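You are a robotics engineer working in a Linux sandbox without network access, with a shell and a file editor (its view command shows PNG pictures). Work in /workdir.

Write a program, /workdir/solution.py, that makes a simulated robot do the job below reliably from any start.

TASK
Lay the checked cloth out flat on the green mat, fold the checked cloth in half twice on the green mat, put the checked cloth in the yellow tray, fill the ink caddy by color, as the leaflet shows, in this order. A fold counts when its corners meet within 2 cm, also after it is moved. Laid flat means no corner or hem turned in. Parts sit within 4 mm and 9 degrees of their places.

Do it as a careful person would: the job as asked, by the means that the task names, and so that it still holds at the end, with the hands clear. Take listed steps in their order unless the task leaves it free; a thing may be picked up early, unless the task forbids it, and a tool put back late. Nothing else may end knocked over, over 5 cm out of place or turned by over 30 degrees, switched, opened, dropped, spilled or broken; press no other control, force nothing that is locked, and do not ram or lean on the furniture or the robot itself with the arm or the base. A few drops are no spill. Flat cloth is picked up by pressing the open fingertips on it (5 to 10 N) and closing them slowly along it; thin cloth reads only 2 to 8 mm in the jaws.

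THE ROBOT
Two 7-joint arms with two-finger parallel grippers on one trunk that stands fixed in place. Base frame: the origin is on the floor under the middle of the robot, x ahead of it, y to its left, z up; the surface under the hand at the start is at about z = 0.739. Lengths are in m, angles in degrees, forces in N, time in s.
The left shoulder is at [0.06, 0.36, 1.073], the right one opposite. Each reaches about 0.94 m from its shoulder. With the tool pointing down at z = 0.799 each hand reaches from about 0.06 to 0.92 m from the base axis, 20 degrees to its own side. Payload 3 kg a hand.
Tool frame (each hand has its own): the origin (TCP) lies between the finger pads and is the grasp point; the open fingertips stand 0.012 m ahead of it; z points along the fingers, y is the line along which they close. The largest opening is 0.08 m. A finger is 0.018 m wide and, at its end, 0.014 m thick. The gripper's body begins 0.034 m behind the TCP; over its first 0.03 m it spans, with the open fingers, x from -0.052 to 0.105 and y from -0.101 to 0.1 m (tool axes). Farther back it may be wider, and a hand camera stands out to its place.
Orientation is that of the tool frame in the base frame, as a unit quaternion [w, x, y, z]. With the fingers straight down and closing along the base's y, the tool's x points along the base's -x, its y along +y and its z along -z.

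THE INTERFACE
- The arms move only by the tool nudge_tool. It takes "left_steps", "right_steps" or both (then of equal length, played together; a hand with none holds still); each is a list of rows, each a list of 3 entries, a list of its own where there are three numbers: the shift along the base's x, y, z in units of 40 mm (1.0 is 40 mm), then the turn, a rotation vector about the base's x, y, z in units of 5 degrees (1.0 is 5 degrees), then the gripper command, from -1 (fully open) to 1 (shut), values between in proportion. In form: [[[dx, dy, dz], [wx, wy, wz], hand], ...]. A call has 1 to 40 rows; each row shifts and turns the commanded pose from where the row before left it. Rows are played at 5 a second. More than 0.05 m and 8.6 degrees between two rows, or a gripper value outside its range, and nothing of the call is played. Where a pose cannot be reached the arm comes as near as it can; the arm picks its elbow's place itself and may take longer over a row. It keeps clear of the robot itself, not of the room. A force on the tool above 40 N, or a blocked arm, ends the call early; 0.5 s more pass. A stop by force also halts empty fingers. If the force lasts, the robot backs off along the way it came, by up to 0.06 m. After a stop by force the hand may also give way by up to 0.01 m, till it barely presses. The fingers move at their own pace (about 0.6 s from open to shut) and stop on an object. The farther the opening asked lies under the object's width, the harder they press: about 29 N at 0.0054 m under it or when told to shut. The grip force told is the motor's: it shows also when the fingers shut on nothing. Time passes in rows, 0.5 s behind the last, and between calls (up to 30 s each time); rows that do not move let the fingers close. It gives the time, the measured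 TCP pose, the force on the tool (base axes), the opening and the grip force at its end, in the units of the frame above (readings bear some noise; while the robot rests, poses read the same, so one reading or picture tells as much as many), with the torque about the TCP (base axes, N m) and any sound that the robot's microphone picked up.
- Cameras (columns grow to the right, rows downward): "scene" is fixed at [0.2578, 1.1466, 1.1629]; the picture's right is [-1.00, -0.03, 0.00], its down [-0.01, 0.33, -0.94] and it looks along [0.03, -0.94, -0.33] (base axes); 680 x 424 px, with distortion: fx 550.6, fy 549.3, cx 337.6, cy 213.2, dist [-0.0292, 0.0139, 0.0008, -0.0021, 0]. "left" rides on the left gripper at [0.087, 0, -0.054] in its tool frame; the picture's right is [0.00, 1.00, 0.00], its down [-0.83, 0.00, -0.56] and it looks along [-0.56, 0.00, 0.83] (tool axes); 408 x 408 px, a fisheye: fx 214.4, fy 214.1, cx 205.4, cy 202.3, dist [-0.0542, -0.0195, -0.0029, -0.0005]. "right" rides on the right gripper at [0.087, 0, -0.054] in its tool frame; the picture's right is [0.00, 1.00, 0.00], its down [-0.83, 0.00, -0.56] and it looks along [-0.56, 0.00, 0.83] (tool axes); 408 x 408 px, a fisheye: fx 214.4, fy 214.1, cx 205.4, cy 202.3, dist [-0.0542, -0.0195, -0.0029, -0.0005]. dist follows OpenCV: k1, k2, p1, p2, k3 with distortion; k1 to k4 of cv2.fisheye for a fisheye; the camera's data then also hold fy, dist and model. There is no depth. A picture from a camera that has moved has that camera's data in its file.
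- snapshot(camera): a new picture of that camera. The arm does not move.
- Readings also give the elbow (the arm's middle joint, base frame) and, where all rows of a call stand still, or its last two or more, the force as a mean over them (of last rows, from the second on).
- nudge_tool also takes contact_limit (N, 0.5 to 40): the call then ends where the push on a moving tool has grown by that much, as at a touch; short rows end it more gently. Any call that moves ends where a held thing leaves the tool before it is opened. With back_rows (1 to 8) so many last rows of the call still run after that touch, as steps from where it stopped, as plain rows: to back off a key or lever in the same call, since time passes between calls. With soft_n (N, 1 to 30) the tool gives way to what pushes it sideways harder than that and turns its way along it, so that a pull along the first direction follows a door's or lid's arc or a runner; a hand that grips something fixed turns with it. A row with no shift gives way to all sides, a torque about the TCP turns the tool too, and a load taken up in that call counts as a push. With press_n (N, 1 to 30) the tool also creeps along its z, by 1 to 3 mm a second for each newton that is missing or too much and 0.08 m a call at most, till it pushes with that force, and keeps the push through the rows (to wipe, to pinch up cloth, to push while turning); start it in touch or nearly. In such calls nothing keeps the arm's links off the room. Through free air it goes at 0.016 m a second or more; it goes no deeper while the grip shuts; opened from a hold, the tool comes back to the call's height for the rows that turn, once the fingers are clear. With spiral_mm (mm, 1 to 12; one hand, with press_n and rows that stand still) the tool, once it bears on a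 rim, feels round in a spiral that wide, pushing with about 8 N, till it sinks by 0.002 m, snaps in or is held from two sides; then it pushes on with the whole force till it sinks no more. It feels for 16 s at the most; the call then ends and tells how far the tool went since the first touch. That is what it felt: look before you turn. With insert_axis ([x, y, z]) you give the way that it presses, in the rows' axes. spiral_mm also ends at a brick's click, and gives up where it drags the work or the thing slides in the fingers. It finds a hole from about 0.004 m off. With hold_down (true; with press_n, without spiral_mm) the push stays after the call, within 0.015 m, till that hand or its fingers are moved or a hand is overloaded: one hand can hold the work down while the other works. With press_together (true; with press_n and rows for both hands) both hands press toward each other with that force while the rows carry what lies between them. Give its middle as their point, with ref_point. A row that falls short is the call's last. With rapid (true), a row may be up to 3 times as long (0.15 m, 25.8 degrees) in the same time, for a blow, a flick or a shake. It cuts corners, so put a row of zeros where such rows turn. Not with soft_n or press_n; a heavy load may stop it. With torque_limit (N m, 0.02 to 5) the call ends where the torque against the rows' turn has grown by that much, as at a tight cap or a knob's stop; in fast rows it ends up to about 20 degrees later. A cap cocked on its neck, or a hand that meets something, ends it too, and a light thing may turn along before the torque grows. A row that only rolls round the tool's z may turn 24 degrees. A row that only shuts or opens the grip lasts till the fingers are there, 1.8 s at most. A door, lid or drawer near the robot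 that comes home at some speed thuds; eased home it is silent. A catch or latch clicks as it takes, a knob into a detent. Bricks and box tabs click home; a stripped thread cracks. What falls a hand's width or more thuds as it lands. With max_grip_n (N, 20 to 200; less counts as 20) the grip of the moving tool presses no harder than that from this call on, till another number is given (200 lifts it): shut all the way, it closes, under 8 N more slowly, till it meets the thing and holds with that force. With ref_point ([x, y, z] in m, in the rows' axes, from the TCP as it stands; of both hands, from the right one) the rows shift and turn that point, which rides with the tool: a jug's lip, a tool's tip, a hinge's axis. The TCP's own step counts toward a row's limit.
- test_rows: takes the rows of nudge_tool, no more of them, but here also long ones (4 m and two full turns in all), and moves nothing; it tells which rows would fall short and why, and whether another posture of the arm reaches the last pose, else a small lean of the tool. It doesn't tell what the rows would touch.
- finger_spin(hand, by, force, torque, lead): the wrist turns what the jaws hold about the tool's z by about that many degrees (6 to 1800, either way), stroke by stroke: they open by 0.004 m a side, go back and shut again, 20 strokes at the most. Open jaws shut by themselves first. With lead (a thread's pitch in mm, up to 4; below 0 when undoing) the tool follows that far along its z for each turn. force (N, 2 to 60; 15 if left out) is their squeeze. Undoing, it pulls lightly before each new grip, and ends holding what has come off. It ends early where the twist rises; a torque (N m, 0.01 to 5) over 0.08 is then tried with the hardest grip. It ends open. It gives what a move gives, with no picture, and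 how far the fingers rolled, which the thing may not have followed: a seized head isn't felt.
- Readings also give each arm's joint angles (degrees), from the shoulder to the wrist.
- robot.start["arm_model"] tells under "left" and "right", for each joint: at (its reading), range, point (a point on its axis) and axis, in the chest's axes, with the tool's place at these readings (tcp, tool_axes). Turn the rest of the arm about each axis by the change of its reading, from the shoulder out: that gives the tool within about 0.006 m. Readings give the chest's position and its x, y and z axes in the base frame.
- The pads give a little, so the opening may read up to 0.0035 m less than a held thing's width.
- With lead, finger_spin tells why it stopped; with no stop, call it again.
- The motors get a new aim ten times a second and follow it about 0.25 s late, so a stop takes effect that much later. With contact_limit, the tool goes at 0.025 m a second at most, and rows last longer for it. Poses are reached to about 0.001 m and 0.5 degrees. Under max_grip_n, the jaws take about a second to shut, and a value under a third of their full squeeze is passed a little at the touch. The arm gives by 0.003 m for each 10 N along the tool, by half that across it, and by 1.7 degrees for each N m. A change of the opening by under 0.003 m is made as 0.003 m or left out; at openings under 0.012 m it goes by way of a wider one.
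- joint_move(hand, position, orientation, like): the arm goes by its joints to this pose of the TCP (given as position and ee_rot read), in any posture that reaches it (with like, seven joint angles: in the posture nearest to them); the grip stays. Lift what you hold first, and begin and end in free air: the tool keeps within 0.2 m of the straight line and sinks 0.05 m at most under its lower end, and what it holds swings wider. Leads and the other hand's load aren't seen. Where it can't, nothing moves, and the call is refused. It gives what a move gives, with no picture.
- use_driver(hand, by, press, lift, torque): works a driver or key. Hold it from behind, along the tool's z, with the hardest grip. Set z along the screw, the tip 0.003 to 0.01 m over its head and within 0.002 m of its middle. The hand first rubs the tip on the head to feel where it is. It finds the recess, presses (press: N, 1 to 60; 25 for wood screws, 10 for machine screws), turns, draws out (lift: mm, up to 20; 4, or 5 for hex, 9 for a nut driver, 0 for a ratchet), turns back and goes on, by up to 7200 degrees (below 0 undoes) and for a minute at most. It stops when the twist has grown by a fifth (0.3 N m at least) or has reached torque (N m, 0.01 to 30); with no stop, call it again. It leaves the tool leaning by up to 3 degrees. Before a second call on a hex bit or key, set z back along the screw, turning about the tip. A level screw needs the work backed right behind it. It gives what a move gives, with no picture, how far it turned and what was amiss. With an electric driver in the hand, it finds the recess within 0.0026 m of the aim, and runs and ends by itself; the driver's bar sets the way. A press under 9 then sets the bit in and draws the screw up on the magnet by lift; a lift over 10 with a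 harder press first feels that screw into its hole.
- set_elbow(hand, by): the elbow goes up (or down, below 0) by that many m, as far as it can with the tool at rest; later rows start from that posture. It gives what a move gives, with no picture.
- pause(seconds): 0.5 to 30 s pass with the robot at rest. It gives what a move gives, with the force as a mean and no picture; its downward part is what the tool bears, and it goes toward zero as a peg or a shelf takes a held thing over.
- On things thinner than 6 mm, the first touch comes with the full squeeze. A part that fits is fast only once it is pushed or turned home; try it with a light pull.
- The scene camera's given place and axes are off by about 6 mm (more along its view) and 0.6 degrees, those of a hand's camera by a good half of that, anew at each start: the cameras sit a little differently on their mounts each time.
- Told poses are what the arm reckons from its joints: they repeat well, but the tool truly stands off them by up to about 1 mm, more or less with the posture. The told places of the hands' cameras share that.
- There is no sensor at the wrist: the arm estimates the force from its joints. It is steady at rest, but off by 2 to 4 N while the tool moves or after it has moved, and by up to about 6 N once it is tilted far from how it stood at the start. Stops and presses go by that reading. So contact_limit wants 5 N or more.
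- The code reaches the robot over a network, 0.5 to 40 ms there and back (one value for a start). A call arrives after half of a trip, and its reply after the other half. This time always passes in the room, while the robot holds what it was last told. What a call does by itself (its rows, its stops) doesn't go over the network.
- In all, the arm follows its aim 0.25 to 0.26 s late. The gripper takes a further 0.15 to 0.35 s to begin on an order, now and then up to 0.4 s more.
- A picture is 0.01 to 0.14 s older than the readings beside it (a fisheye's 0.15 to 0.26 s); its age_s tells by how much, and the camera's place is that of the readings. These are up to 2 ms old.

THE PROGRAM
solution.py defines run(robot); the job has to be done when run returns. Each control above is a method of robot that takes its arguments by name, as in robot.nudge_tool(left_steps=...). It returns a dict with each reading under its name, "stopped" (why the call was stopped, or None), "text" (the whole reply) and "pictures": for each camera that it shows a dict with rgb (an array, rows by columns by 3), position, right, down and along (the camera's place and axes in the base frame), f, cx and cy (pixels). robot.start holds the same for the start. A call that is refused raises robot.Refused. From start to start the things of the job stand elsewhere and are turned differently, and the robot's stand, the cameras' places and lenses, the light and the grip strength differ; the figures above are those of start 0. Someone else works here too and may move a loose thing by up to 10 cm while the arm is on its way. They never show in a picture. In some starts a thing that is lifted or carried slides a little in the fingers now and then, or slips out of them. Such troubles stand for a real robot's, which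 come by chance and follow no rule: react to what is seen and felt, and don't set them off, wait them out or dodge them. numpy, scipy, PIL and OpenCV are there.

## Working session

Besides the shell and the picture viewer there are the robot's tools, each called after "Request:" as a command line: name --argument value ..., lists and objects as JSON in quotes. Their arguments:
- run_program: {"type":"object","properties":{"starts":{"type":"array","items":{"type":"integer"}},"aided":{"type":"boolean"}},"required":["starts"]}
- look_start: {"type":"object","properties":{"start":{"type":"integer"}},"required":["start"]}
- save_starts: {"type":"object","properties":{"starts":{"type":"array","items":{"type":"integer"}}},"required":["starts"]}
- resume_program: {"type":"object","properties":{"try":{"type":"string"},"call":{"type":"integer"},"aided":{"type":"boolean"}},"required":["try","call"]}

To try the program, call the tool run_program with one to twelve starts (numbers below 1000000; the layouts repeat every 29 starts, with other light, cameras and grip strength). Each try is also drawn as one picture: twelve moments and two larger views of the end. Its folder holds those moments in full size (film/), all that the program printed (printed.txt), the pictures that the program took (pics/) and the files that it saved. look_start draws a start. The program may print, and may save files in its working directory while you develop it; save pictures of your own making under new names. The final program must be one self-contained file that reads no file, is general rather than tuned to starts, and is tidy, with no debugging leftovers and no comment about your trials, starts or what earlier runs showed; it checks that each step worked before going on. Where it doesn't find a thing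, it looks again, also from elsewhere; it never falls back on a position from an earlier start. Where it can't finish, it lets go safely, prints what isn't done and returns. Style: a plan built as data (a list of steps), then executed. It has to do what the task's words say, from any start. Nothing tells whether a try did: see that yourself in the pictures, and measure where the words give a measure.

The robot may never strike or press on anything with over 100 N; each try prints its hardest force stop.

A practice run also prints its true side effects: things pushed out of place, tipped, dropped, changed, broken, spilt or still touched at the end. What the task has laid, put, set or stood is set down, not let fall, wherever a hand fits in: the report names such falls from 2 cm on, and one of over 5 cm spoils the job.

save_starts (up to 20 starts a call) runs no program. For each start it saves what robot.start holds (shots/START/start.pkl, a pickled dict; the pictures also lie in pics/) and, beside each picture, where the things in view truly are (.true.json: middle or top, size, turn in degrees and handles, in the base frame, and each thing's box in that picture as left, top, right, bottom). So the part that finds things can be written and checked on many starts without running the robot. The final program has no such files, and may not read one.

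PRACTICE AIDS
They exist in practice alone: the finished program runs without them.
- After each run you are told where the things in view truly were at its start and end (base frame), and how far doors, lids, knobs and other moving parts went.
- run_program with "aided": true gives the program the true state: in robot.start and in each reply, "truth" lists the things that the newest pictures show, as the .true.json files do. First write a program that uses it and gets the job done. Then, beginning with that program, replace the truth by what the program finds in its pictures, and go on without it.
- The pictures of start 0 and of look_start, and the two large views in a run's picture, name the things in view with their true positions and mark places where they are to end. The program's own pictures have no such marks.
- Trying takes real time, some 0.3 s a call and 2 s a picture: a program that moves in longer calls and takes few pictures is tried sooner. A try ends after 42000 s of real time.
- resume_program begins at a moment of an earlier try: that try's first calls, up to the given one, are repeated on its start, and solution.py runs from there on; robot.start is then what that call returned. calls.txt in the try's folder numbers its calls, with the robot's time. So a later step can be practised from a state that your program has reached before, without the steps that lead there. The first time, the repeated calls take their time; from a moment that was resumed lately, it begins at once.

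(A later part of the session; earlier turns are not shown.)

View /workdir/v/a.png

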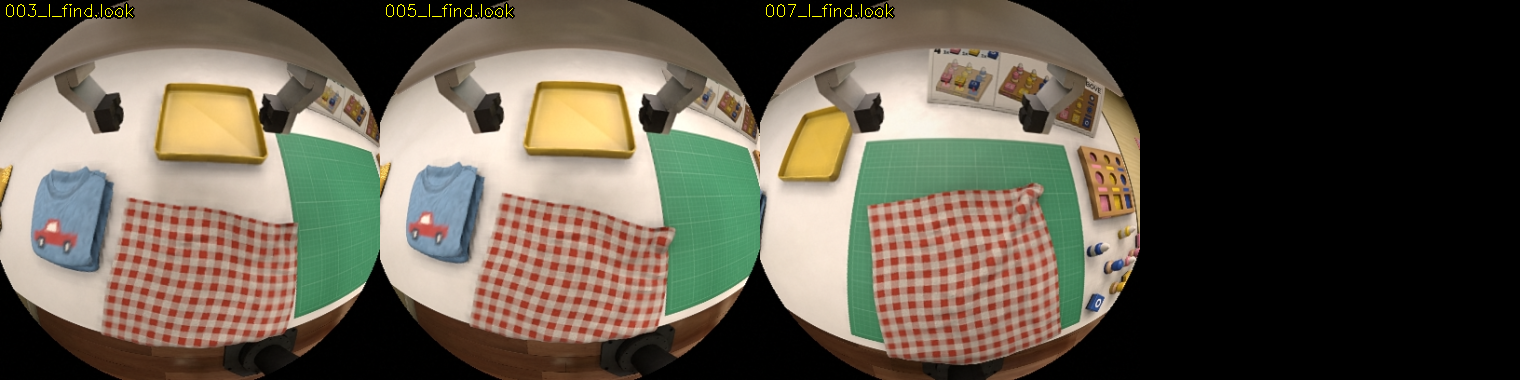

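```bash
cd /workdir && ls && wc -l src/*.py && diff -r src src_bak_2250 | head -300
```

```text
__pycache__
exp
pics
runs
shots
solution.py
src
src_bak_0904
src_bak_1050
src_bak_1200
src_bak_1240
src_bak_1340
src_bak_1430
src_bak_1710
src_bak_2250
start0
tools
v
    34 src/00_head.py
   168 src/10_geometry.py
    76 src/20_camera.py
   140 src/30_arms.py
   261 src/40_table.py
   120 src/50_sight.py
   176 src/60_cloth.py
   100 src/63_heap.py
   280 src/66_steps.py
   328 src/70_parts.py
   486 src/80_caddy.py
    58 src/90_plan.py
  2227 total
diff -r src/50_sight.py src_bak_2250/50_sight.py
48d47
<         laundry = ndimage.binary_fill_holes(laundry)
diff -r src/60_cloth.py src_bak_2250/60_cloth.py
4d3
< SLANT = 8.0
115c114
<             shares = np.r_[np.zeros(8 if squeeze and leg == 1 else 1), np.linspace(0, 1, int(max(distance / 0.012, angle / 3, 3)) + 1)]
---
>             shares = np.r_[0, np.linspace(0, 1, int(max(distance / 0.012, angle / 3, 3)) + 1)]
diff -r src/66_steps.py src_bak_2250/66_steps.py
60,72d59
<     def lift_corner_over_step(self, sight):
<         """Raises the spread cloth's far leading corner on a low wave, and slides it onto the mat."""
<         table, mat = self.table, self.table.mat
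<         near, far = sight.corners()[2:]
<         hem = Rect(far, sight.rect.size, angle_of(far - near))
<         back = CLOTH_SIDE * np.sin(np.radians(wrap(hem.yaw - mat.yaw) + SLANT))
<         frames = [hem, Rect(mat.world([mat.local(far)[0] - back, MAT_SIZE[1] / 2 - 0.007]), hem.size, mat.yaw - SLANT)]
<         spots = [frame.world([-0.036, 0.036]) for frame in frames]
<         hand, rs = table.stance(spots, [hem.yaw - 45])
<         table.make_room(hand, spots[-1])
<         self.fingers.slide({hand: [on_tips(xy, table.z, turn(UP, frame.yaw - hem.yaw) * r)
<                                    for xy, frame, r in zip(spots, frames, rs)]}, 0.04, squeeze=0.005)
< 
74c61
<         """Pushes the rest of the leading hem onto the mat. It climbs the mat's edge only if it meets it aslant."""
---
>         """Pushes the spread cloth's leading hem onto the mat. The hem climbs the mat's edge only if it meets it aslant."""
146,147d132
<             elif mat.inset(sight.outline).max() < 0.004:
<                 self.lift_corner_over_step(sight)
diff -r src/80_caddy.py src_bak_2250/80_caddy.py
250d249
<     ROOM = 0.19
326c325
<         room = np.minimum(cKDTree(self.caddy.obstacles(part)[:, :2]).query(spots)[0], self.ROOM)
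---
>         room = np.minimum(cKDTree(self.caddy.obstacles(part)[:, :2]).query(spots)[0], 0.14)
331c330
<         """The easiest transfer to the mat that changes anything, or None. A fallen part is raised there, or laid ready for that."""
---
>         """The easiest transfer to the mat that is of any use, or None. A fallen part is raised there, or laid ready for that."""
333c332
<         bearing, there = self.arms.bearing(self.hand, spot), np.linalg.norm(spot - part.pose.p[:2]) < 0.03
---
>         bearing = self.arms.bearing(self.hand, spot)
337,348c336,348
<         for taken, swing, lean in product(filter(None, picks), (0, 60, -60, 90, -90, 120, 180), leans):
<             yaw = bearing - swing * SIDE[self.hand]
<             r = turn(UP, yaw - taken.pick.yaw) * taken.pick.r if lean is None else facing(yaw, lean)
<             if there and (part.upright or taken.pick.gap(Pose(taken.pick.p, r))[1] < 30):
<                 continue
<             axis = (r * taken.pick.r.inv()).apply(part.axis)
<             tilt = np.degrees(np.arccos(np.clip(axis[2], -1, 1)))
<             amiss = tilt if tilt < part.kind.steady_tilt else 200 + abs(tilt - 90) + 60 * axis[:2] @ heading(bearing)
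<             place = self.holding_pose(part, taken.pick, r, spot, self.table.mat_z)
<             strain = taken.strain + amiss / 2 + self.strain(place, taken.width + 0.025, obstacles)
<             options.append(replace(taken, r=r, spot=spot, strain=strain))
<         return easiest(options)
---
>         for taken in filter(None, picks):
>             for swing, lean in product((0, 60, -60, 90, -90, 120, 180), leans):
>                 yaw = bearing - swing * SIDE[self.hand]
>                 r = turn(UP, yaw - taken.pick.yaw) * taken.pick.r if lean is None else facing(yaw, lean)
>                 axis = (r * taken.pick.r.inv()).apply(part.axis)
>                 tilt = np.degrees(np.arccos(np.clip(axis[2], -1, 1)))
>                 amiss = tilt if tilt < part.kind.steady_tilt else 200 + abs(tilt - 90) + 60 * axis[:2] @ heading(bearing)
>                 place = self.holding_pose(part, taken.pick, r, spot, self.table.mat_z)
>                 strain = taken.strain + amiss / 2 + self.strain(place, taken.width + 0.025, obstacles)
>                 options.append(replace(taken, r=r, spot=spot, strain=strain))
>         best = easiest(options)
>         stays = best and best.pick.gap(Pose(best.pick.p, best.r))[1] < 30 and np.linalg.norm(spot - part.pose.p[:2]) < 0.03
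>         return None if stays else best
360c360
<         in_the_way = sorted((part for part in distance if distance[part] < self.ROOM), key=distance.get)
---
>         in_the_way = sorted((part for part in distance if distance[part] < 0.14), key=distance.get)
371,373d370
<     def is_empty_handed(self):
<         return self.arms.opening(self.hand) < 0.002
< 
408,409d404
<         if self.is_empty_handed():
<             raise Trouble(f"the {part.name} slipped from the fingers")
423c418
<         if not self.is_empty_handed():
---
>         if self.arms.opening(self.hand) > 0.002:
469c464
<         if lifted and not self.is_empty_handed():
---
>         if lifted and self.arms.opening(self.hand) > 0.002:
diff -r src/90_plan.py src_bak_2250/90_plan.py
26c26
<         Step("fill the ink caddy by colour", filler.fill, filler.caddy.is_filled, 14, filler.release),
---
>         Step("fill the ink caddy by colour", filler.fill, filler.caddy.is_filled, 10, filler.release),
```

```bash
cd /workdir && cp -r src src_exp_step && cp src_bak_2250/66_steps.py src_bak_2250/60_cloth.py src/ && cat src/00_head.py src/30_arms.py src/60_cloth.py src/63_heap.py
```

```text
"""Lay out, fold twice and stow the checked cloth, then fill the ink caddy by colour.

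Lengths are in metres and angles in degrees, in the robot's base frame.
"""
from collections.abc import Callable
from contextlib import suppress
from dataclasses import dataclass, replace
from functools import cache
from itertools import product

import cv2
import numpy as np
from scipy import ndimage
from scipy.optimize import least_squares, minimize
from scipy.spatial import cKDTree
from scipy.spatial.transform import Rotation

HANDS = ("left", "right")
OTHER = {"left": "right", "right": "left"}
SIDE = {"left": 1.0, "right": -1.0}
UP = np.array([0.0, 0.0, 1.0])
ROUGH_TABLE_Z = 0.739
FULL_OPENING = 0.08
FINGERTIP = 0.013
FINGER_WIDTH = 0.018
FINGER_THICKNESS = 0.014
CAMERA = np.array([0.087, 0.0, -0.054])
BODY_CORNERS = np.array(list(product((-0.052, 0.105), (-0.101, 0.101), (-0.034, -0.1))))


class Trouble(Exception):
    """Something did not go as it should."""


# ---------------------------------------------------------------- arms

class Arms:
    """Moves the two hands by absolute poses and openings, and takes their cameras' pictures."""
    ROW_TIME = 0.2
    WRIST_BACK, WRIST_ASIDE = 0.207, 0.088
    STRETCH_RANGE = (0.235, 0.712)

    def __init__(self, robot):
        self.robot = robot
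        self.state = robot.start
        chest = np.array(robot.start["chest position"])
        self.shoulder = {h: chest + [0.06, 0.36 * SIDE[h], 0.0] for h in HANDS}
        self.asked_opening = {h: FULL_OPENING for h in HANDS}
        self.mount = {h: np.zeros(6) for h in HANDS}

    def pose(self, hand):
        w, x, y, z = self.state[hand + "_ee_rot"]
        return Pose(np.array(self.state[hand + "_position"]), Rotation.from_quat([x, y, z, w]))

    def opening(self, hand):
        return self.state[hand + "_opening"]

    def picture(self, hand):
        data = self.robot.snapshot(camera=hand)["pictures"][hand]
        return Picture(data, self.pose(hand), self.opening(hand), self.mount[hand])

    def bearing(self, hand, xy):
        return angle_of(np.asarray(xy)[:2] - self.shoulder[hand][:2])

    def twist(self, hand, pose):
        """How far the wrist is rolled from the middle of its range."""
        return wrap(pose.yaw - self.bearing(hand, pose.p) + 45 * SIDE[hand])

    def reserve(self, hand, *poses):
        """How much reach is left at the worst of the poses; below 0 where one is out of reach."""
        least = np.inf
        for pose in poses:
            x, y, z = pose.r.inv().apply(self.shoulder[hand] - pose.p)
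            stretch = np.hypot(np.hypot(x, y) - self.WRIST_ASIDE, z + self.WRIST_BACK)
            least = min(least, stretch - self.STRETCH_RANGE[0], self.STRETCH_RANGE[1] - stretch,
                        (152 - abs(self.twist(hand, pose))) * 0.004)
        return least

    def within_reach(self, hand, pose, reserve=0.02):
        """The pose, shifted along the line from the shoulder as little as it takes to reach it."""
        outward = at(heading(self.bearing(hand, pose.p)), 0)
        options = (pose.shifted(outward * shift) for shift in sorted(np.arange(-100, 60) * 0.005, key=abs))
        return next((option for option in options if self.reserve(hand, option) >= reserve), pose)

    @staticmethod
    def row(last, pose, opening):
        return [((pose.p - last.p) / 0.04).tolist(), ((pose.r * last.r.inv()).as_rotvec(degrees=True) / 5).tolist(),
                float(np.clip(1 - 2 * opening / FULL_OPENING, -1, 1))]

    def can_reach(self, hand, poses):
        """Whether the robot says that the hand gets through all the poses."""
        rows = [self.row(last, pose, self.asked_opening[hand]) for last, pose in zip([self.pose(hand)] + poses, poses)]
        return "fall short" not in self.robot.test_rows(**{hand + "_steps": rows})["text"]

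    def play(self, tracks, **options):
        """Plays a list of (pose, opening) for each hand, a row for each entry. Tells why it stopped, if it did."""
        rows = {}
        for hand, track in tracks.items():
            before = [self.pose(hand)] + [pose for pose, _ in track]
            rows[hand] = [self.row(last, *entry) for last, entry in zip(before, track)]
            self.asked_opening[hand] = track[-1][1]
        for first in range(0, max(map(len, rows.values())), 40):
            steps = {hand + "_steps": rows[hand][first:first + 40] for hand in rows}
            self.state = self.robot.nudge_tool(**steps, **options)
            if self.state["stopped"]:
                break
        return self.state["stopped"]

    def between(self, hand, start, goal, share):
        """A pose on the way to the goal, with the wrist rolling the way round that its range allows."""
        roll = (self.twist(hand, goal) - self.twist(hand, start)
                + wrap(self.bearing(hand, goal.p) - self.bearing(hand, start.p)))
        if abs(wrap(goal.yaw - start.yaw)) < 20:
            roll = wrap(goal.yaw - start.yaw)
        pose = start.towards(Pose(goal.p, turn(UP, -roll) * goal.r), share)
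        return Pose(pose.p, turn(UP, roll * share) * pose.r)

    def glide(self, goals, speed=0.2, opening=None, **options):
        """One straight move of each given hand, easing off at the end. Tells why it stopped, if it did."""
        starts = {hand: self.pose(hand) for hand in goals}
        rows = 1.0
        for hand, goal in goals.items():
            distance, angle = starts[hand].gap(self.between(hand, starts[hand], goal, 0.1))
            rows = max(rows, 10 * distance / (speed * self.ROW_TIME), 10 * angle / 7.5)
        pace = np.ones(int(np.ceil(rows)))
        if speed > 0.06 and rows > 1:
            pace = np.r_[0.5, pace[1:], 0.45, 0.15]
        shares = np.cumsum(pace) / pace.sum()
        return self.play({hand: [(self.between(hand, starts[hand], goal, share),
                                  self.asked_opening[hand] if opening is None else opening) for share in shares]
                          for hand, goal in goals.items()}, **options)

    def move(self, goals, speed=0.2, opening=None, within=0.004):
        """Brings each given hand to its goal, or raises Trouble."""
        for _ in range(3):
            stopped = self.glide(goals, speed, opening)
            gaps = np.array([self.pose(hand).gap(goal) for hand, goal in goals.items()]).max(0)
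            if gaps[0] <= within and gaps[1] <= 0.5 + 400 * within:
                return
            if stopped and "force" in stopped:
                raise Trouble("a hand met something on its way")
        if gaps[0] > within + 0.006 or gaps[1] > 5:
            raise Trouble("a hand cannot reach its goal")

    def lift(self, hands, height, speed=0.15):
        self.move({hand: self.pose(hand).raised(height) for hand in hands}, speed, within=0.01)

    def set_opening(self, hands, opening, **options):
        return self.play({hand: [(self.pose(hand), opening)] for hand in hands}, **options)

    def swing_elbow_out(self, hand):
        """Close to the shoulder, the arm presses steadily only with its elbow low."""
        above = self.state[hand + "_elbow"][2] - self.shoulder[hand][2]
        if np.linalg.norm((self.pose(hand).p - self.shoulder[hand])[:2]) < 0.42 and above > 0.18:
            self.state = self.robot.set_elbow(hand=hand, by=0.16 - above)

    def is_wound_up(self, hand, way):
        """Whether a joint would come near the end of its range on the way."""
        start, angles = self.pose(hand), self.state[hand + "_joint angles"]
        if abs(angles[0] + wrap(self.bearing(hand, way[-1].p) - self.bearing(hand, start.p))) > 160:
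            return True
        return angles[5] < 5 and not self.can_reach(hand, [
            self.between(hand, last, pose, share) for last, pose in zip([start] + way, way) for share in (0.33, 0.67, 1.0)])

    def unwind(self, hand, pose):
        """Brings the hand to the pose by the arm's joints, with the elbow up over the shoulder."""
        self.state = self.robot.joint_move(hand=hand, position=pose.p.tolist(), like=[0, 0, 0, 130, 0, 55, 0],
                                           orientation=np.roll(pose.r.as_quat(), 1).tolist())

    def touch_down(self, hand, goal, force=5.0, speed=0.015):
        """Goes slowly towards the goal until the hand meets something; tells whether it did."""
        return bool(self.glide({hand: goal}, speed, contact_limit=force))


# ---------------------------------------------------------------- handling the cloth

HOME = np.array([0.0, 0.03])
PLEAT_WIDTH = 0.044
PLEAT_LEAD = {"left": -0.001, "right": 0.002}
OVERHANG = 0.02
CORNER_OVERHANG = 0.027
RELEASE_HEIGHT = 0.027
TRAY_WAY = np.array([(-0.056, 0.012), (-0.04, 0.055), (0.005, 0.12), (0.085, 0.165)])
DIPS = ((30, 0.028), (25, 0.026), (22, 0.023), (19, 0.02), (17, 0.017), (14, 0.013))


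@dataclass
class Hold:
    """How a hand takes an end of the folded cloth: turned by yaw and leant against that end's frame."""
    hand: str
    yaw: float
    lean: float

    def pose(self, frame, along, z, tilt, opening=0.0):
        """The fingers swung ahead by tilt, with the lower one's tip at a point of the frame's first axis."""
        ahead, r = at(frame.axes[0], 0), facing(frame.yaw + self.yaw, self.lean)
        swing = turn(np.cross(ahead, UP), tilt)
        offset = ahead * np.sign(tilt) * opening / 2 - r.apply(UP) * FINGERTIP
        return Pose(at(frame.world([along, 0.0]), z) + swing.apply(offset), swing * r)


class Fingers:
    """What the fingers do to cloth: pinch, pat, slide and let go."""
    HOVER = 0.028

    def __init__(self, table):
        self.table, self.arms = table, table.arms

    def hover(self, poses, opening, clearance=0.09):
        self.table.travel({hand: pose.raised(self.HOVER) for hand, pose in poses.items()}, opening, clearance)

    def land(self, poses):
        for hand in poses:
            self.arms.swing_elbow_out(hand)
        self.arms.move({hand: pose.raised(0.009) for hand, pose in poses.items()}, 0.05)
        for hand, pose in poses.items():
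            if not self.arms.touch_down(hand, pose.raised(-0.012)):
                raise Trouble("the fingers met no surface")

    def pinch(self, poses, width):
        """Presses the open fingers on the cloth and closes them along it."""
        self.land(poses)
        for _ in range(4):
            openings = np.linspace(width, 0.0, int(width / 0.0039) + 2).repeat(2)
            if not self.arms.play({hand: [(Pose(self.arms.pose(hand).p, pose.r), opening) for opening in openings]
                                   for hand, pose in poses.items()}, press_n=8):
                break
            width = max(self.arms.opening(hand) for hand in poses)
        self.arms.move({hand: self.arms.pose(hand).raised(0.01) for hand in poses}, 0.05, opening=0.0)

    def holding(self, hands, layers=1):
        return all(self.arms.opening(hand) >= 0.8 * layers * CLOTH_THICKNESS for hand in hands)

    def carry(self, paths):
        """Takes the held cloth along a list of poses for each hand."""
        while self.arms.play({hand: [(pose, 0.0) for pose in path] for hand, path in paths.items()}):
            hand, path = next(iter(paths.items()))
            reached = int(np.argmin([self.arms.pose(hand).gap(pose)[0] for pose in path]))
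            if not self.holding(paths) or reached == len(path) - 1:
                break
            paths = {hand: path[reached + 1:] for hand, path in paths.items()}
        if not self.holding(paths):
            raise Trouble("the cloth slipped from the fingers")

    def draw(self, goals, speed=0.1):
        self.arms.move(goals, speed, within=0.008)
        if not self.holding(goals):
            raise Trouble("the cloth slipped from the fingers")

    def unpleat(self, hands, ahead):
        """Lets go with the fingers pressed down, so that the front one draws the pleat out ahead."""
        poses = {hand: self.arms.pose(hand) for hand in hands}
        self.land({hand: on_tips(pose.tip, self.table.mat_z, pose.r) for hand, pose in poses.items()})
        self.arms.play({hand: [(self.arms.pose(hand).shifted(at(ahead, 0) * 0.55 * opening), opening)
                               for opening in np.arange(0.012, 0.06, 0.005)] for hand in hands}, press_n=3)
        self.arms.lift(hands, self.HOVER)

    def let_go(self, hands, ahead):
        """Opens the fingers a little, towards the side that the held fold is to fall on."""
        self.arms.play({hand: [(self.arms.pose(hand).shifted(at(ahead, 0) * (opening / 2 - 0.004)), opening)
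                               for opening in (0.012, 0.018, 0.024, 0.03)] for hand in hands})
        self.arms.lift(hands, 0.05)

    def pat(self, spots, yaw, layers):
        """Presses the cloth flat at each of the spots."""
        floor, opening = self.table.mat_z, 0.02
        hand, rs = self.table.stance(spots, [yaw])
        self.table.make_room(hand, min(spots, key=lambda xy: SIDE[hand] * xy[1]))
        poses = [on_tips(xy, floor + layers * CLOTH_THICKNESS - 0.001, r) for xy, r in zip(spots, rs)]
        self.hover({hand: poses[0]}, opening)
        track = []
        for last, pose in zip(poses[:1] + poses, poses):
            shares = np.linspace(0, 1, int(np.ceil(np.max(np.divide(last.gap(pose), [0.04, 7])))) + 1)[1:]
            track += [last.towards(pose, share).raised(self.HOVER) for share in shares]
            track += [pose.raised(height) for height in (0.024, 0.014, 0.005, 0.0, 0.0, 0.0, 0.016, self.HOVER)]
        self.arms.play({hand: [(pose, opening) for pose in track]})

    def slide(self, ways, opening=0.012, force=8, squeeze=0.0):
        """Presses the fingertips on the cloth at the first of their poses, and slides it along through the others.

        A squeeze raises a low wave between the fingers.
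        """
        starts = {hand: way[0] for hand, way in ways.items()}
        self.hover(starts, opening)
        self.land(starts)
        for leg in range(1, max(map(len, ways.values()))):
            distance, angle = np.max([way[leg - 1].gap(way[leg]) for way in ways.values()], 0)
            shares = np.r_[0, np.linspace(0, 1, int(max(distance / 0.012, angle / 3, 3)) + 1)]
            sunk = {hand: self.arms.pose(hand).p[2] - way[leg - 1].p[2] for hand, way in ways.items()}
            if self.arms.play({hand: [(way[leg - 1].towards(way[leg], share).raised(sunk[hand]), opening - squeeze)
                                      for share in shares] for hand, way in ways.items()}, press_n=force):
                break
        self.arms.lift(ways, self.HOVER)

    def turn_about(self, start, goal, yaws, force):
        """Slides folded cloth from one frame to another, with the open fingers pressed on its middle."""
        table, swing = self.table, wrap(goal.yaw - start.yaw)

        def way(hand, yaw):
            r = table.leaning(hand, [start.centre], yaw - swing)
            return [on_tips(start.centre, table.mat_z, r), on_tips(goal.centre, table.mat_z, turn(UP, swing) * r)]

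        def ease(option):
            hand, poses = option
            roll = self.arms.twist(hand, poses[1]) - self.arms.twist(hand, poses[0])
            return min(self.arms.reserve(hand, *poses), 0.1) - poses[0].r.apply(UP)[2] - (abs(roll - swing) > 180)

        hand, poses = max(((hand, way(hand, goal.yaw + yaw)) for yaw, hand in product(yaws, HANDS)), key=ease)
        table.make_room(hand, min(start.centre, goal.centre, key=lambda xy: SIDE[hand] * xy[1]))
        self.slide({hand: poses}, 0.07, force)

    def take_overhang(self, hold, end, depth, layers):
        """Reaches under the end that stands out over the table's edge, turns it up and takes it that deep by its faces.

        Gives how much of the cloth stands in the jaws: the more, the lower they dipped and the thicker it reads.
        """
        table, arms, hand = self.table, self.arms, hold.hand
        edge = table.edge - table.mat.local(end.centre)[0]
        table.make_room(hand, end.centre)
        table.travel({hand: hold.pose(end, -0.006, table.z + 0.05, 20, FULL_OPENING)}, FULL_OPENING)
        for tilt, dip in DIPS:
            way = [hold.pose(end, along, table.z + height, tilt, FULL_OPENING) for along, height in (
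                (-0.006, 0.02), (-0.006, -dip), (min(dip * np.tan(np.radians(tilt)) - 0.002, edge - 0.004), -dip),
                (edge - 0.004, 0.002), (depth, 0.012))]
            if arms.can_reach(hand, [pose.raised(-0.005) for pose in way]):
                break
        for pose in way:
            arms.move({hand: pose}, 0.05)
        arms.play({hand: [(hold.pose(end, depth, table.z + 0.012, tilt, opening), opening)
                          for opening in np.r_[np.linspace(0.07, 0, 8), 0, 0, 0]]})
        if not self.holding([hand], layers):
            raise Trouble("the fingers did not catch all layers of the cloth")
        return dip + np.interp(arms.opening(hand) / (layers * CLOTH_THICKNESS), (1.1, 1.35), (0.006, 0.0135))

    def release(self):
        """Lays down on the mat whatever cloth the fingers hold, and lifts them clear."""
        table, arms, mat = self.table, self.arms, self.table.mat
        shut = [hand for hand in HANDS if not arms.asked_opening[hand]]
        held = {hand: arms.pose(hand) for hand in shut if self.holding([hand])}
        if held:
            middle = np.mean([pose.p[:2] for pose in held.values()], 0)
            shift = at(mat.world(np.clip(mat.local(middle), [-0.2, -0.1], [0.1, 0.1])) - middle, 0)
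            arms.glide({hand: pose.shifted(shift) for hand, pose in held.items()}, 0.1)
            arms.glide({hand: pose.shifted(shift).raised(min(table.mat_z + 0.03 - pose.p[2], 0)) for hand, pose in held.items()}, 0.06)
        if shut:
            arms.set_opening(shut, FULL_OPENING)
        for hand in HANDS:
            if arms.pose(hand).p[2] < table.z + 0.1:
                arms.lift([hand], 0.1)


class Spreader:
    """Passes a crumpled cloth from hand to hand until it hangs by two neighbouring corners, and lays it on the mat."""

    def __init__(self, fingers):
        self.fingers, self.table, self.arms = fingers, fingers.table, fingers.arms

    def is_clear(self, hand, pose):
        """Whether the gripper keeps off the leaflet, the things to the right of the mat and the other hand."""
        table, other = self.table, self.arms.pose(OTHER[hand])
        corners = pose.p + pose.r.apply(BODY_CORNERS)
        (x, y), z = table.mat.local(corners).T, corners[:, 2] - table.z
        return ((x - z / LEAFLET_SLOPE).max() < MAT_SIZE[0] / 2 and not np.any((y < -0.21) & (z < 0.07))
                and (self.arms.asked_opening[OTHER[hand]] or pose.gap(other)[0] > 0.17))

    def grips(self, hand, sight, tips, width):
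        """The poses in which the hand can pinch the cloth just inside of one of the tips, in their order."""
        table = self.table
        for tip in tips:
            inward = sight.inward(tip)
            spot = tip + (width / 2 + 0.016) * inward
            for swing in (0, 20, -20, 40, -40, 60, -60, 180):
                r = table.leaning(hand, [spot], angle_of(inward) + 90 * SIDE[hand] + swing)
                pose = on_tips(spot, table.mat_z, r)
                if table.mat.local(tip)[0] > table.edge and not table.shortfall(hand, [spot], r) and self.is_clear(hand, pose):
                    yield pose

    def take_tip(self, hand, spot, yaw, away_from=None):
        """Looks at the spot and pinches the cloth as far as it can from a point, or else from the cloth's middle."""
        table, fingers = self.table, self.fingers
        for width in (0.056, 0.074):
            sight = Sight(table, [table.look_at(hand, spot, 0.25, table.mat.yaw + yaw)], 0.008)
            distances = np.linalg.norm(sight.outline - (sight.middle if away_from is None else away_from), axis=1)
            pose = next(self.grips(hand, sight, sight.outline[np.argsort(-distances)[::5]], width), None)
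            if pose:
                fingers.hover({hand: pose}, width, 0.13)
                fingers.pinch({hand: pose}, width)
                if fingers.holding([hand]):
                    return
        raise Trouble("the fingers get no hold of the cloth")

    def lay(self, spots, heights, yaws):
        """Lays the hanging cloth down trailing, each hand going through its spots at those heights."""
        table, paths = self.table, {}
        for hand, local in spots.items():
            way = at(table.mat.world(local), 0) + np.outer(table.mat_z + np.array(heights), UP)
            r = table.leaning(hand, way[:, :2], table.mat.yaw + yaws[hand])
            paths[hand] = [self.arms.within_reach(hand, on_tips(point, point[2], r), 0.005)
                           for point in (*np.linspace(way[0], way[1], 18, endpoint=False), *np.linspace(way[1], way[2], 6))]
        self.fingers.draw({hand: path[0] for hand, path in paths.items()}, 0.15)
        self.fingers.carry(paths)

    def trail(self, hand):
        """Lets the cloth hang from one hand and lays it across the mat, so that its lowest tip points to the other hand."""
        self.arms.lift([hand], 0.2)
        self.table.make_room(hand, self.table.mat.world([0.0, 0.09 - 0.24 * SIDE[hand]]))
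        self.lay({hand: [[-0.05, 0.09 + y * SIDE[hand]] for y in (-0.24, 0.14, 0.2)]}, (0.42, 0.05, 0.02), {hand: 0})

    def stretch(self):
        """Lifts the cloth with both hands, draws it taut and lays it down; gives the distance between the hands."""
        table, arms, mat = self.table, self.arms, self.table.mat
        yaws = {hand: -20 * SIDE[hand] for hand in HANDS}

        def span():
            return np.linalg.norm(arms.pose("left").tip - arms.pose("right").tip)

        def apart(distance):
            return {hand: on_tips(mat.world([0.0, 0.06 + SIDE[hand] * distance / 2]), table.mat_z + 0.3, facing(mat.yaw + yaws[hand]))
                    for hand in HANDS}

        arms.lift(HANDS, 0.1)
        self.fingers.draw(apart(max(span() - 0.03, 0.17)), 0.15)
        arms.glide(apart(1.4 * CLOTH_SIDE), 0.025, contact_limit=6)
        taut = span()
        self.lay({hand: [[x, 0.05 + SIDE[hand] * (taut - 0.012) / 2] for x in (0.12, -0.09, -0.14)] for hand in HANDS},
                 (0.27, 0.05, 0.015), yaws)
        return taut

    def spread(self, sight):
        table, fingers, arms, mat = self.table, self.fingers, self.arms, self.table.mat
        hand = table.nearer_hand(sight.middle)
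        self.take_tip(hand, sight.middle, 0)
        for _ in range(5):
            self.trail(hand)
            held = arms.pose(hand)
            self.take_tip(OTHER[hand], mat.world([-0.05, 0.09 - 0.17 * SIDE[hand]]), 0, held.p[:2])
            if held.gap(arms.pose(OTHER[hand]))[0] > 0.23 and not any(fingers.holding([h], 3.6) for h in HANDS):
                break
            fingers.let_go([hand], mat.axes[1] * SIDE[hand])
            hand = OTHER[hand]
        else:
            raise Trouble("the cloth does not open out")
        for _ in range(3):
            if self.stretch() < 0.27:
                break
            fingers.let_go([hand], -mat.axes[0])
            self.take_tip(hand, mat.world([0.03, 0.05 + 0.08 * SIDE[hand]]), -45 * SIDE[hand], mat.world([-1.0, 0.05]))
        for hand in HANDS:
            fingers.unpleat([hand], heading(mat.yaw + 70 * SIDE[hand]))
```

```bash
cd /workdir && cat src/66_steps.py src/90_plan.py
```

```text
class Cloth:
    """The steps of the job that concern the cloth."""
    SPOTS = ((-0.07, 0.34), (-0.05, 0.0), (-0.07, 0.55), (-0.07, -0.25))
    TRAY_SPOTS = ((0.15, 0.34), (0.05, 0.42), (0.22, 0.48), (0.1, 0.2))

    def __init__(self, table):
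        self.table, self.arms, self.fingers = table, table.arms, Fingers(table)
        self.middle = self.folded = self.tray = None
        self.laundry_edge = -np.inf
        self.rumpled = False

    def look(self, spots, height=0.22, thickness=0.002, hand=None):
        hand = hand or self.table.nearer_hand(np.mean(spots, 0))
        return Sight(self.table, [self.table.look_at(hand, xy, height, self.table.mat.yaw) for xy in spots], thickness)

    def find(self):
        """Looks for the loose cloth where it should be or is likely to be, until it is seen from right above."""
        mat = self.table.mat
        for spot in ([] if self.middle is None else [self.middle]) + list(mat.world(self.SPOTS)):
            with suppress(Trouble):
                for _ in range(3):
                    sight = self.look([spot + 0.02 * mat.axes[0]], 0.3)
                    self.middle = sight.middle
                    if np.linalg.norm(sight.middle - spot) < 0.07:
                        return sight
                    spot = sight.middle
        raise Trouble("the cloth is not to be seen")

    def look_at_mat(self):
        return self.look(self.table.mat.world(HOME + [[-0.04, 0.0], [0.06, 0.0]]), 0.27)

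    def lies_on_mat(self, sight, size, slack):
        """Whether the cloth lies on the mat as a full rectangle of about that size."""
        return (np.abs(np.sort(sight.rect.size) - size).max() < slack and sight.corner_gaps().max() < slack + 0.005
                and self.table.mat.inset(sight.outline).min() > 0)

    def is_flat(self):
        return self.lies_on_mat(self.look_at_mat(), CLOTH_SIDE, 0.01)

    def is_halved(self):
        return self.lies_on_mat(self.look_at_folded(), [CLOTH_SIDE / 2, CLOTH_SIDE - 0.005], 0.01)

    def is_quartered(self):
        return self.lies_on_mat(self.look_at_folded(), CLOTH_SIDE / 2, 0.014)

    def is_stowed(self):
        self.find_tray()
        sight = self.look([self.tray.centre], 0.22, 0.008)
        return self.tray.inset(sight.outline).min() > -0.01 and sight.rect.size.max() < CLOTH_SIDE / 2 + 0.03

    def look_at_folded(self):
        """Finds the folded cloth anew. Its frame runs along the first fold and has that on its left."""
        spots = [[-0.1, 0.0], [0.1, 0.0]] if self.folded.size[0] > 0.2 else [[0.0, 0.0]]
        sight = self.look(self.folded.world(spots), 0.22, 0.005)
        self.folded = sight.rect.seen_along(self.folded.yaw)
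        return sight

    def push_over_step(self, sight):
        """Pushes the spread cloth's leading hem onto the mat. The hem climbs the mat's edge only if it meets it aslant."""
        table, mat = self.table, self.table.mat
        near, far = sight.corners()[2:]
        hem = Rect(far, sight.rect.size, angle_of(far - near))
        yaw = hem.yaw if mat.inset(far) > 0.003 else mat.yaw + 14
        frames = [hem, Rect(far, hem.size, yaw), Rect(far - mat.axes[1] * (0.028 - mat.inset(far)), hem.size, yaw)]
        short_of_mat = max(0.043 + 0.18 * np.sin(np.radians(yaw - mat.yaw)), 0.08)
        spots = [frame.world([-0.13, short_of_mat]) for frame in frames]
        hand, rs = table.stance(spots, [hem.yaw + 90])
        table.make_room(hand, spots[-1])
        self.fingers.slide({hand: [on_tips(xy, table.z, turn(UP, frame.yaw - hem.yaw) * r)
                                   for xy, frame, r in zip(spots, frames, rs)]}, 0.07, squeeze=0.005)

    def draw_onto_mat(self, sight):
        """Slides the spread cloth by its leading corner past the tray and onto the mat, as far as one hand reaches."""
        table, mat, hem = self.table, self.table.mat, sight.far_hem()
        inward = np.array([-0.016, 0.007])
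        start = mat.local(sight.corners()[3] + inward @ hem.axes)
        goal = HOME + inward + np.array([0.5, -0.5]) * CLOTH_SIDE - [0.06, 0.0]
        bend = np.array([min(start[0], goal[0] - 0.05), min(start[1], goal[1] + 0.03)])
        spots = mat.world([*np.linspace(start, bend, 4), goal])
        skews = max(wrap(hem.yaw - mat.yaw), 0) * np.array([1.0, 0.7, 0.4, 0.1, 0.1])
        for count in range(len(spots), 1, -1):
            hand, rs = table.stance(spots[:count], [mat.yaw + 90])
            if all(r.apply(UP)[2] < -0.98 for r in rs):
                break
        table.make_room(hand, min(spots[:count], key=lambda xy: SIDE[hand] * xy[1]))
        self.fingers.slide({hand: [on_tips(xy, table.mat_z, turn(UP, skew) * r) for xy, skew, r in zip(spots, skews, rs)]})
        self.middle = spots[count - 1] + np.array([-0.12, 0.15]) @ mat.axes

    def square_up(self, sight):
        """Draws the spread cloth taut and to its place on the mat by its two far corners."""
        table, mat, hem = self.table, self.table.mat, sight.far_hem()
        ways = {}
        for hand, corner in zip(HANDS, sight.corners()[[0, 3]]):
            inward = np.array([-0.025, -0.03 * SIDE[hand]])
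            start = corner + inward @ hem.axes
            goal = mat.world(HOME + inward + np.array([1, SIDE[hand]]) * (CLOTH_SIDE / 2 + 0.002))
            _, (r, _) = table.stance([goal, start], [mat.yaw - SIDE[hand] * yaw for yaw in (35, 60, 90)], [hand])
            ways[hand] = [on_tips(start, table.mat_z, turn(UP, hem.yaw - mat.yaw) * r), on_tips(goal, table.mat_z, r)]
        table.travel({hand: way[0].shifted([0, 0.05 * SIDE[hand], 0.12]) for hand, way in ways.items()})
        self.fingers.slide(ways)

    def pull_taut(self, diagonal):
        """Slides two opposite corners of the spread cloth apart."""
        table, sight, ways = self.table, self.look_at_mat(), {}
        corners = sight.corners()[diagonal]
        for hand, corner in zip(HANDS, corners):
            outward = unit(corner - corners.mean(0))
            spots = [corner + 0.018 * sight.inward(corner), corners.mean(0) + outward * (CLOTH_SIDE / np.sqrt(2) - 0.014)]
            r = table.leaning(hand, spots, angle_of(-outward))
            ways[hand] = [on_tips(xy, table.mat_z, r) for xy in spots]
        table.travel({hand: way[0].shifted([0, 0.02 * SIDE[hand], 0.12]) for hand, way in ways.items()})
        self.fingers.slide(ways, 0.004)

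    def check_free(self, sight):
        """Raises Trouble where the laundry that the cloth leant on has come along with it."""
        if len(sight.at_laundry):
            edge = self.table.mat.local(sight.at_laundry)[:, 1].max()
            self.laundry_edge = max(edge, self.laundry_edge)
            if edge < self.laundry_edge - 0.05:
                raise Trouble("the cloth is caught in the laundry")

    def lay_flat(self):
        mat = self.table.mat
        for _ in range(6):
            sight = self.find()
            self.check_free(sight)
            corner = sight.corners()[3]
            if sight.area < 0.5 * CLOTH_SIDE ** 2:
                self.middle, self.rumpled = mat.world(HOME), True
                Spreader(self.fingers).spread(sight)
            elif mat.inset(corner) < 0.012:
                self.push_over_step(sight)
            elif mat.local(corner)[1] > HOME[1] - CLOTH_SIDE / 2 + 0.02:
                self.draw_onto_mat(sight)
            else:
                if self.rumpled:
                    self.pull_taut([0, 2])
                    self.pull_taut([1, 3])
                return self.square_up(self.look_at_mat())
        raise Trouble("the cloth does not come onto the mat")

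    def fold_once(self):
        """Lifts the cloth by its middle line, so that the halves hang together, and lays it down trailing."""
        table, fingers, mat = self.table, self.fingers, self.table.mat
        piece = self.look_at_mat().rect
        lane = Rect(mat.world(HOME + [np.clip(0.565 - mat.centre[0], -0.015, 0.065), 0.0]), MAT_SIZE, mat.yaw)
        self.folded = Rect(lane.world([-0.03, 0.0]), np.array([1.0, 0.5]) * CLOTH_SIDE, lane.yaw + 90)
        aside = {hand: 0.086 * SIDE[hand] for hand in HANDS}
        upright = {hand: table.leaning(hand, lane.world([[x, aside[hand]] for x in (-0.1, 0.1)]),
                                       lane.yaw - 90 * SIDE[hand], 10.0) for hand in HANDS}

        def pose(hand, frame, along, height):
            return on_tips(frame.world([along, aside[hand]]), table.mat_z + height,
                           turn(UP, frame.yaw - lane.yaw) * upright[hand])

        table.travel({hand: pose(hand, piece, 0, 0.13).shifted([0, 0.06 * SIDE[hand], 0]) for hand in HANDS}, PLEAT_WIDTH)
        halfway = {hand: Sight(table, [self.arms.picture(hand)]).halfway(piece, aside[hand]) for hand in HANDS}
        grips = {hand: pose(hand, piece, halfway[hand] + PLEAT_LEAD[hand], 0) for hand in HANDS}
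        fingers.hover(grips, PLEAT_WIDTH)
        fingers.pinch(grips, PLEAT_WIDTH)
        fingers.draw({hand: pose(hand, piece, 0.02, 0.08) for hand in HANDS})
        fingers.draw({hand: pose(hand, lane, 0.11, 0.16) for hand in HANDS})
        fingers.carry({hand: [pose(hand, lane, along, np.interp(along, [-0.08, 0.04, 0.12], [0.008, 0.115, 0.138]))
                              for along in np.linspace(0.1, -0.1, 23)] for hand in HANDS})
        fingers.let_go(HANDS, -lane.axes[0])
        fingers.pat(lane.world([[-0.108, y] for y in np.linspace(0.12, -0.12, 4)]), lane.yaw, 2)

    def choose_hold(self, goals):
        """The easiest way to take an end at the table's edge: the hold, the lane to take it in and the tilt at its goals.

        Goals gives, for a hold and the end's frame, the poses to be reached under each tilt, the best tilt first.
        """
        table, options = self.table, []
        for hand, yaw, lean, lane in product(HANDS, (90, -90), (0, -12), np.linspace(-0.09, 0.09, 7)):
            hold, end = Hold(hand, yaw, lean), table.mat.shifted([table.edge - OVERHANG, lane])
            takes = [hold.pose(end, 0.0, table.z + height, 30, FULL_OPENING) for height in (-0.03, 0.1)]
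            for rank, (tilt, poses) in enumerate(goals(hold, end).items()):
                reserve = self.arms.reserve(hand, *takes, *poses)
                strain = (200 * max(0.015 - reserve, 0) - 3 * min(reserve, 0.04) + 0.5 * rank - 0.04 * lean
                          + 2 * abs(lane) + abs(self.arms.twist(hand, takes[0])) / 2000
                          + (yaw > 0 and lane < -0.06))
                options.append((strain, hold, lane, tilt))
        return min(options, key=lambda option: option[0])[1:]

    def over_edge(self, sight, end, overhang, lane, yaws):
        """Slides the cloth so that a frame on its end stands out over the table's edge; gives that frame as it then is."""
        table = self.table
        outline, middle, swing = end.local(sight.outline), end.local(sight.middle), self.folded.yaw - end.yaw
        goal = table.mat.shifted([table.edge - overhang, lane])
        for force in (5, 7, 9):
            self.fingers.turn_about(end.shifted(middle), goal.shifted(middle), yaws, force)
            self.folded = Rect(goal.world(middle), self.folded.size, goal.yaw + swing)
            sight = self.look([goal.world(middle + [0.02, 0.0])], 0.24, 0.004)
            end = sight.follow(goal.shifted(middle), goal.world(outline[outline[:, 0] > 0.05])).shifted(-middle)
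            if abs(goal.local(end.centre)[0]) < 0.005 and abs(wrap(end.yaw - goal.yaw)) < 5:
                return end
        raise Trouble("the cloth does not slide to the table's edge")

    def fold_again(self):
        """Turns the strip's right end to the table's edge, takes it there and lays it on the other end."""
        table, fingers, aside = self.table, self.fingers, -0.005
        z = table.mat_z + RELEASE_HEIGHT
        hold, lane, tilt = self.choose_hold(lambda hold, end: {
            tilt: [hold.pose(end, CLOTH_SIDE + 0.02, z, tilt, 0.04)] for tilt in (-34, -26, -18, -10, -2)})
        sight = self.look_at_folded()
        hind, length = sight.extent(self.folded, aside)[0], np.ptp(sight.extent(self.folded, -0.055))
        end = self.over_edge(sight, self.folded.shifted([hind, aside]), OVERHANG, lane, (90, -90))
        bite = fingers.take_overhang(hold, end, OVERHANG + 0.001, 2)
        hand, goal = hold.hand, end.shifted([length - bite, -0.002])
        start, laid = self.arms.pose(hand), hold.pose(goal, 0.0, z, tilt)
        fingers.carry({hand: [start.towards(laid, share).raised(0.09 * np.sin(np.pi * share))
                              for share in np.sin(np.linspace(0.1, np.pi / 2, 28)) ** 2]})
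        self.arms.play({hand: [(hold.pose(goal, opening, z, tilt, opening), opening)
                               for opening in np.linspace(0.012, 0.06, 11).repeat(2)]})
        self.arms.lift([hand], 0.05)
        self.folded = Rect(end.world([0.75 * CLOTH_SIDE, -aside]), np.full(2, CLOTH_SIDE / 2), end.yaw)

    def find_tray(self):
        """Looks for the tray where it was last or is likely to be, and then once more from right above it."""
        table = self.table
        for spot in ([self.tray.centre] if self.tray else []) + list(table.mat.world(self.TRAY_SPOTS)):
            hand = table.nearer_hand(spot)
            tray = tray_in(table, table.look_at(hand, spot, 0.24 if self.tray else 0.3, table.mat.yaw))
            if tray and (not self.tray or np.linalg.norm(tray.centre - spot) > 0.02):
                tray = tray_in(table, table.look_at(hand, tray.centre, 0.22, table.mat.yaw))
            if tray:
                self.tray = tray.seen_along(table.mat.yaw)
                return
        raise Trouble("the tray is not to be seen")

    def into_tray(self, hold):
        """The way along the tray's diagonal on which the hanging packet comes to lie in it."""
        diagonal = Rect(self.tray.centre, self.tray.size, self.tray.yaw + 45)
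        return [hold.pose(diagonal, along, self.table.z + TRAY_FLOOR + np.interp(along, *TRAY_WAY.T),
                          np.interp(along, [-0.06, -0.02], [20, 40]))
                for along in np.linspace(TRAY_WAY[-1, 0], TRAY_WAY[0, 0], 18)]

    def stow(self):
        """Turns the packet's loose corners to the table's edge, takes them there and lays the packet trailing into the tray."""
        table, fingers, arms = self.table, self.fingers, self.arms
        floor = table.z + TRAY_FLOOR
        self.find_tray()
        hold, lane, tilt = self.choose_hold(lambda hold, end: {20: self.into_tray(hold)[::17]})
        sight = self.look_at_folded()
        corner = Rect(self.folded.corners()[3], self.folded.size, self.folded.yaw + 135)
        end = self.over_edge(sight, corner, CORNER_OVERHANG, lane, (90, -90, 0, 180))
        fingers.take_overhang(hold, end, CORNER_OVERHANG + 0.006, 4)
        hand = hold.hand
        for along, height in ((0.03, 0.07), (0.06, 0.14), (0.13, 0.22)):
            fingers.draw({hand: hold.pose(end, along, floor + height, 40)})
        for _ in range(3):
            fingers.draw({hand: self.into_tray(hold)[0].raised(0.06)})
            tray = tray_in(table, arms.picture(hand))
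            if not tray or np.linalg.norm(tray.centre - self.tray.centre) < 0.015:
                break
            self.tray = tray.seen_along(self.tray.yaw)
        fingers.draw({hand: self.into_tray(hold)[0]})
        fingers.carry({hand: self.into_tray(hold)})
        diagonal = Rect(self.tray.centre, self.tray.size, self.tray.yaw + 45)
        arms.play({hand: [(hold.pose(diagonal, TRAY_WAY[0, 0] - 0.7 * opening, floor + 0.012 + 0.3 * opening, tilt, opening), opening)
                          for opening in np.linspace(0.012, 0.036, 6)]})
        arms.lift([hand], 0.05)



# ---------------------------------------------------------------- the plan

@dataclass
class Step:
    """A step of the job: what it is to bring about, how it is done and checked, and how the hands let go if it fails."""
    goal: str
    act: Callable
    holds: Callable
    attempts: int
    let_go: Callable = lambda: None
    spoils_last: bool = False


def make_plan(robot):
    table = Table(Arms(robot))
    cloth, filler = Cloth(table), Filler(table)
    release = cloth.fingers.release
    return [
        Step("find the mat and the table's edge", table.survey, lambda: table.edge is not None, 3),
        Step("lay the cloth out flat on the mat", cloth.lay_flat, cloth.is_flat, 6, release),
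        Step("fold the cloth in half", cloth.fold_once, cloth.is_halved, 5, release, spoils_last=True),
        Step("fold the cloth in half again", cloth.fold_again, cloth.is_quartered, 4, release, spoils_last=True),
        Step("put the cloth in the tray", cloth.stow, cloth.is_stowed, 3, release, spoils_last=True),
        Step("fill the ink caddy by colour", filler.fill, filler.caddy.is_filled, 14, filler.release),
        Step("take the hands clear", table.withdraw, table.hands_clear, 2),
    ]


def execute(plan, troubles):
    """Does the steps in order; after a failure it goes on from the last result that still holds. Gives the steps left."""
    def attempt(action):
        try:
            return action()
        except troubles as trouble:
            print(f"Trouble: {trouble}")

    done = 0
    while done < len(plan) and plan[done].attempts:
        step = plan[done]
        step.attempts -= 1
        attempt(step.act)
        attempt(step.let_go)
        if attempt(step.holds):
            print(f"Done: {step.goal}")
            done += 1
        else:
            while plan[done].spoils_last and not attempt(plan[done - 1].holds):
                done -= 1
    return plan[done:]


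def run(robot):
    *job, retreat = make_plan(robot)
    troubles = (Trouble, robot.Refused)
    for step in execute(job, troubles) + execute([retreat], troubles):
        print(f"Not done: {step.goal}")
```

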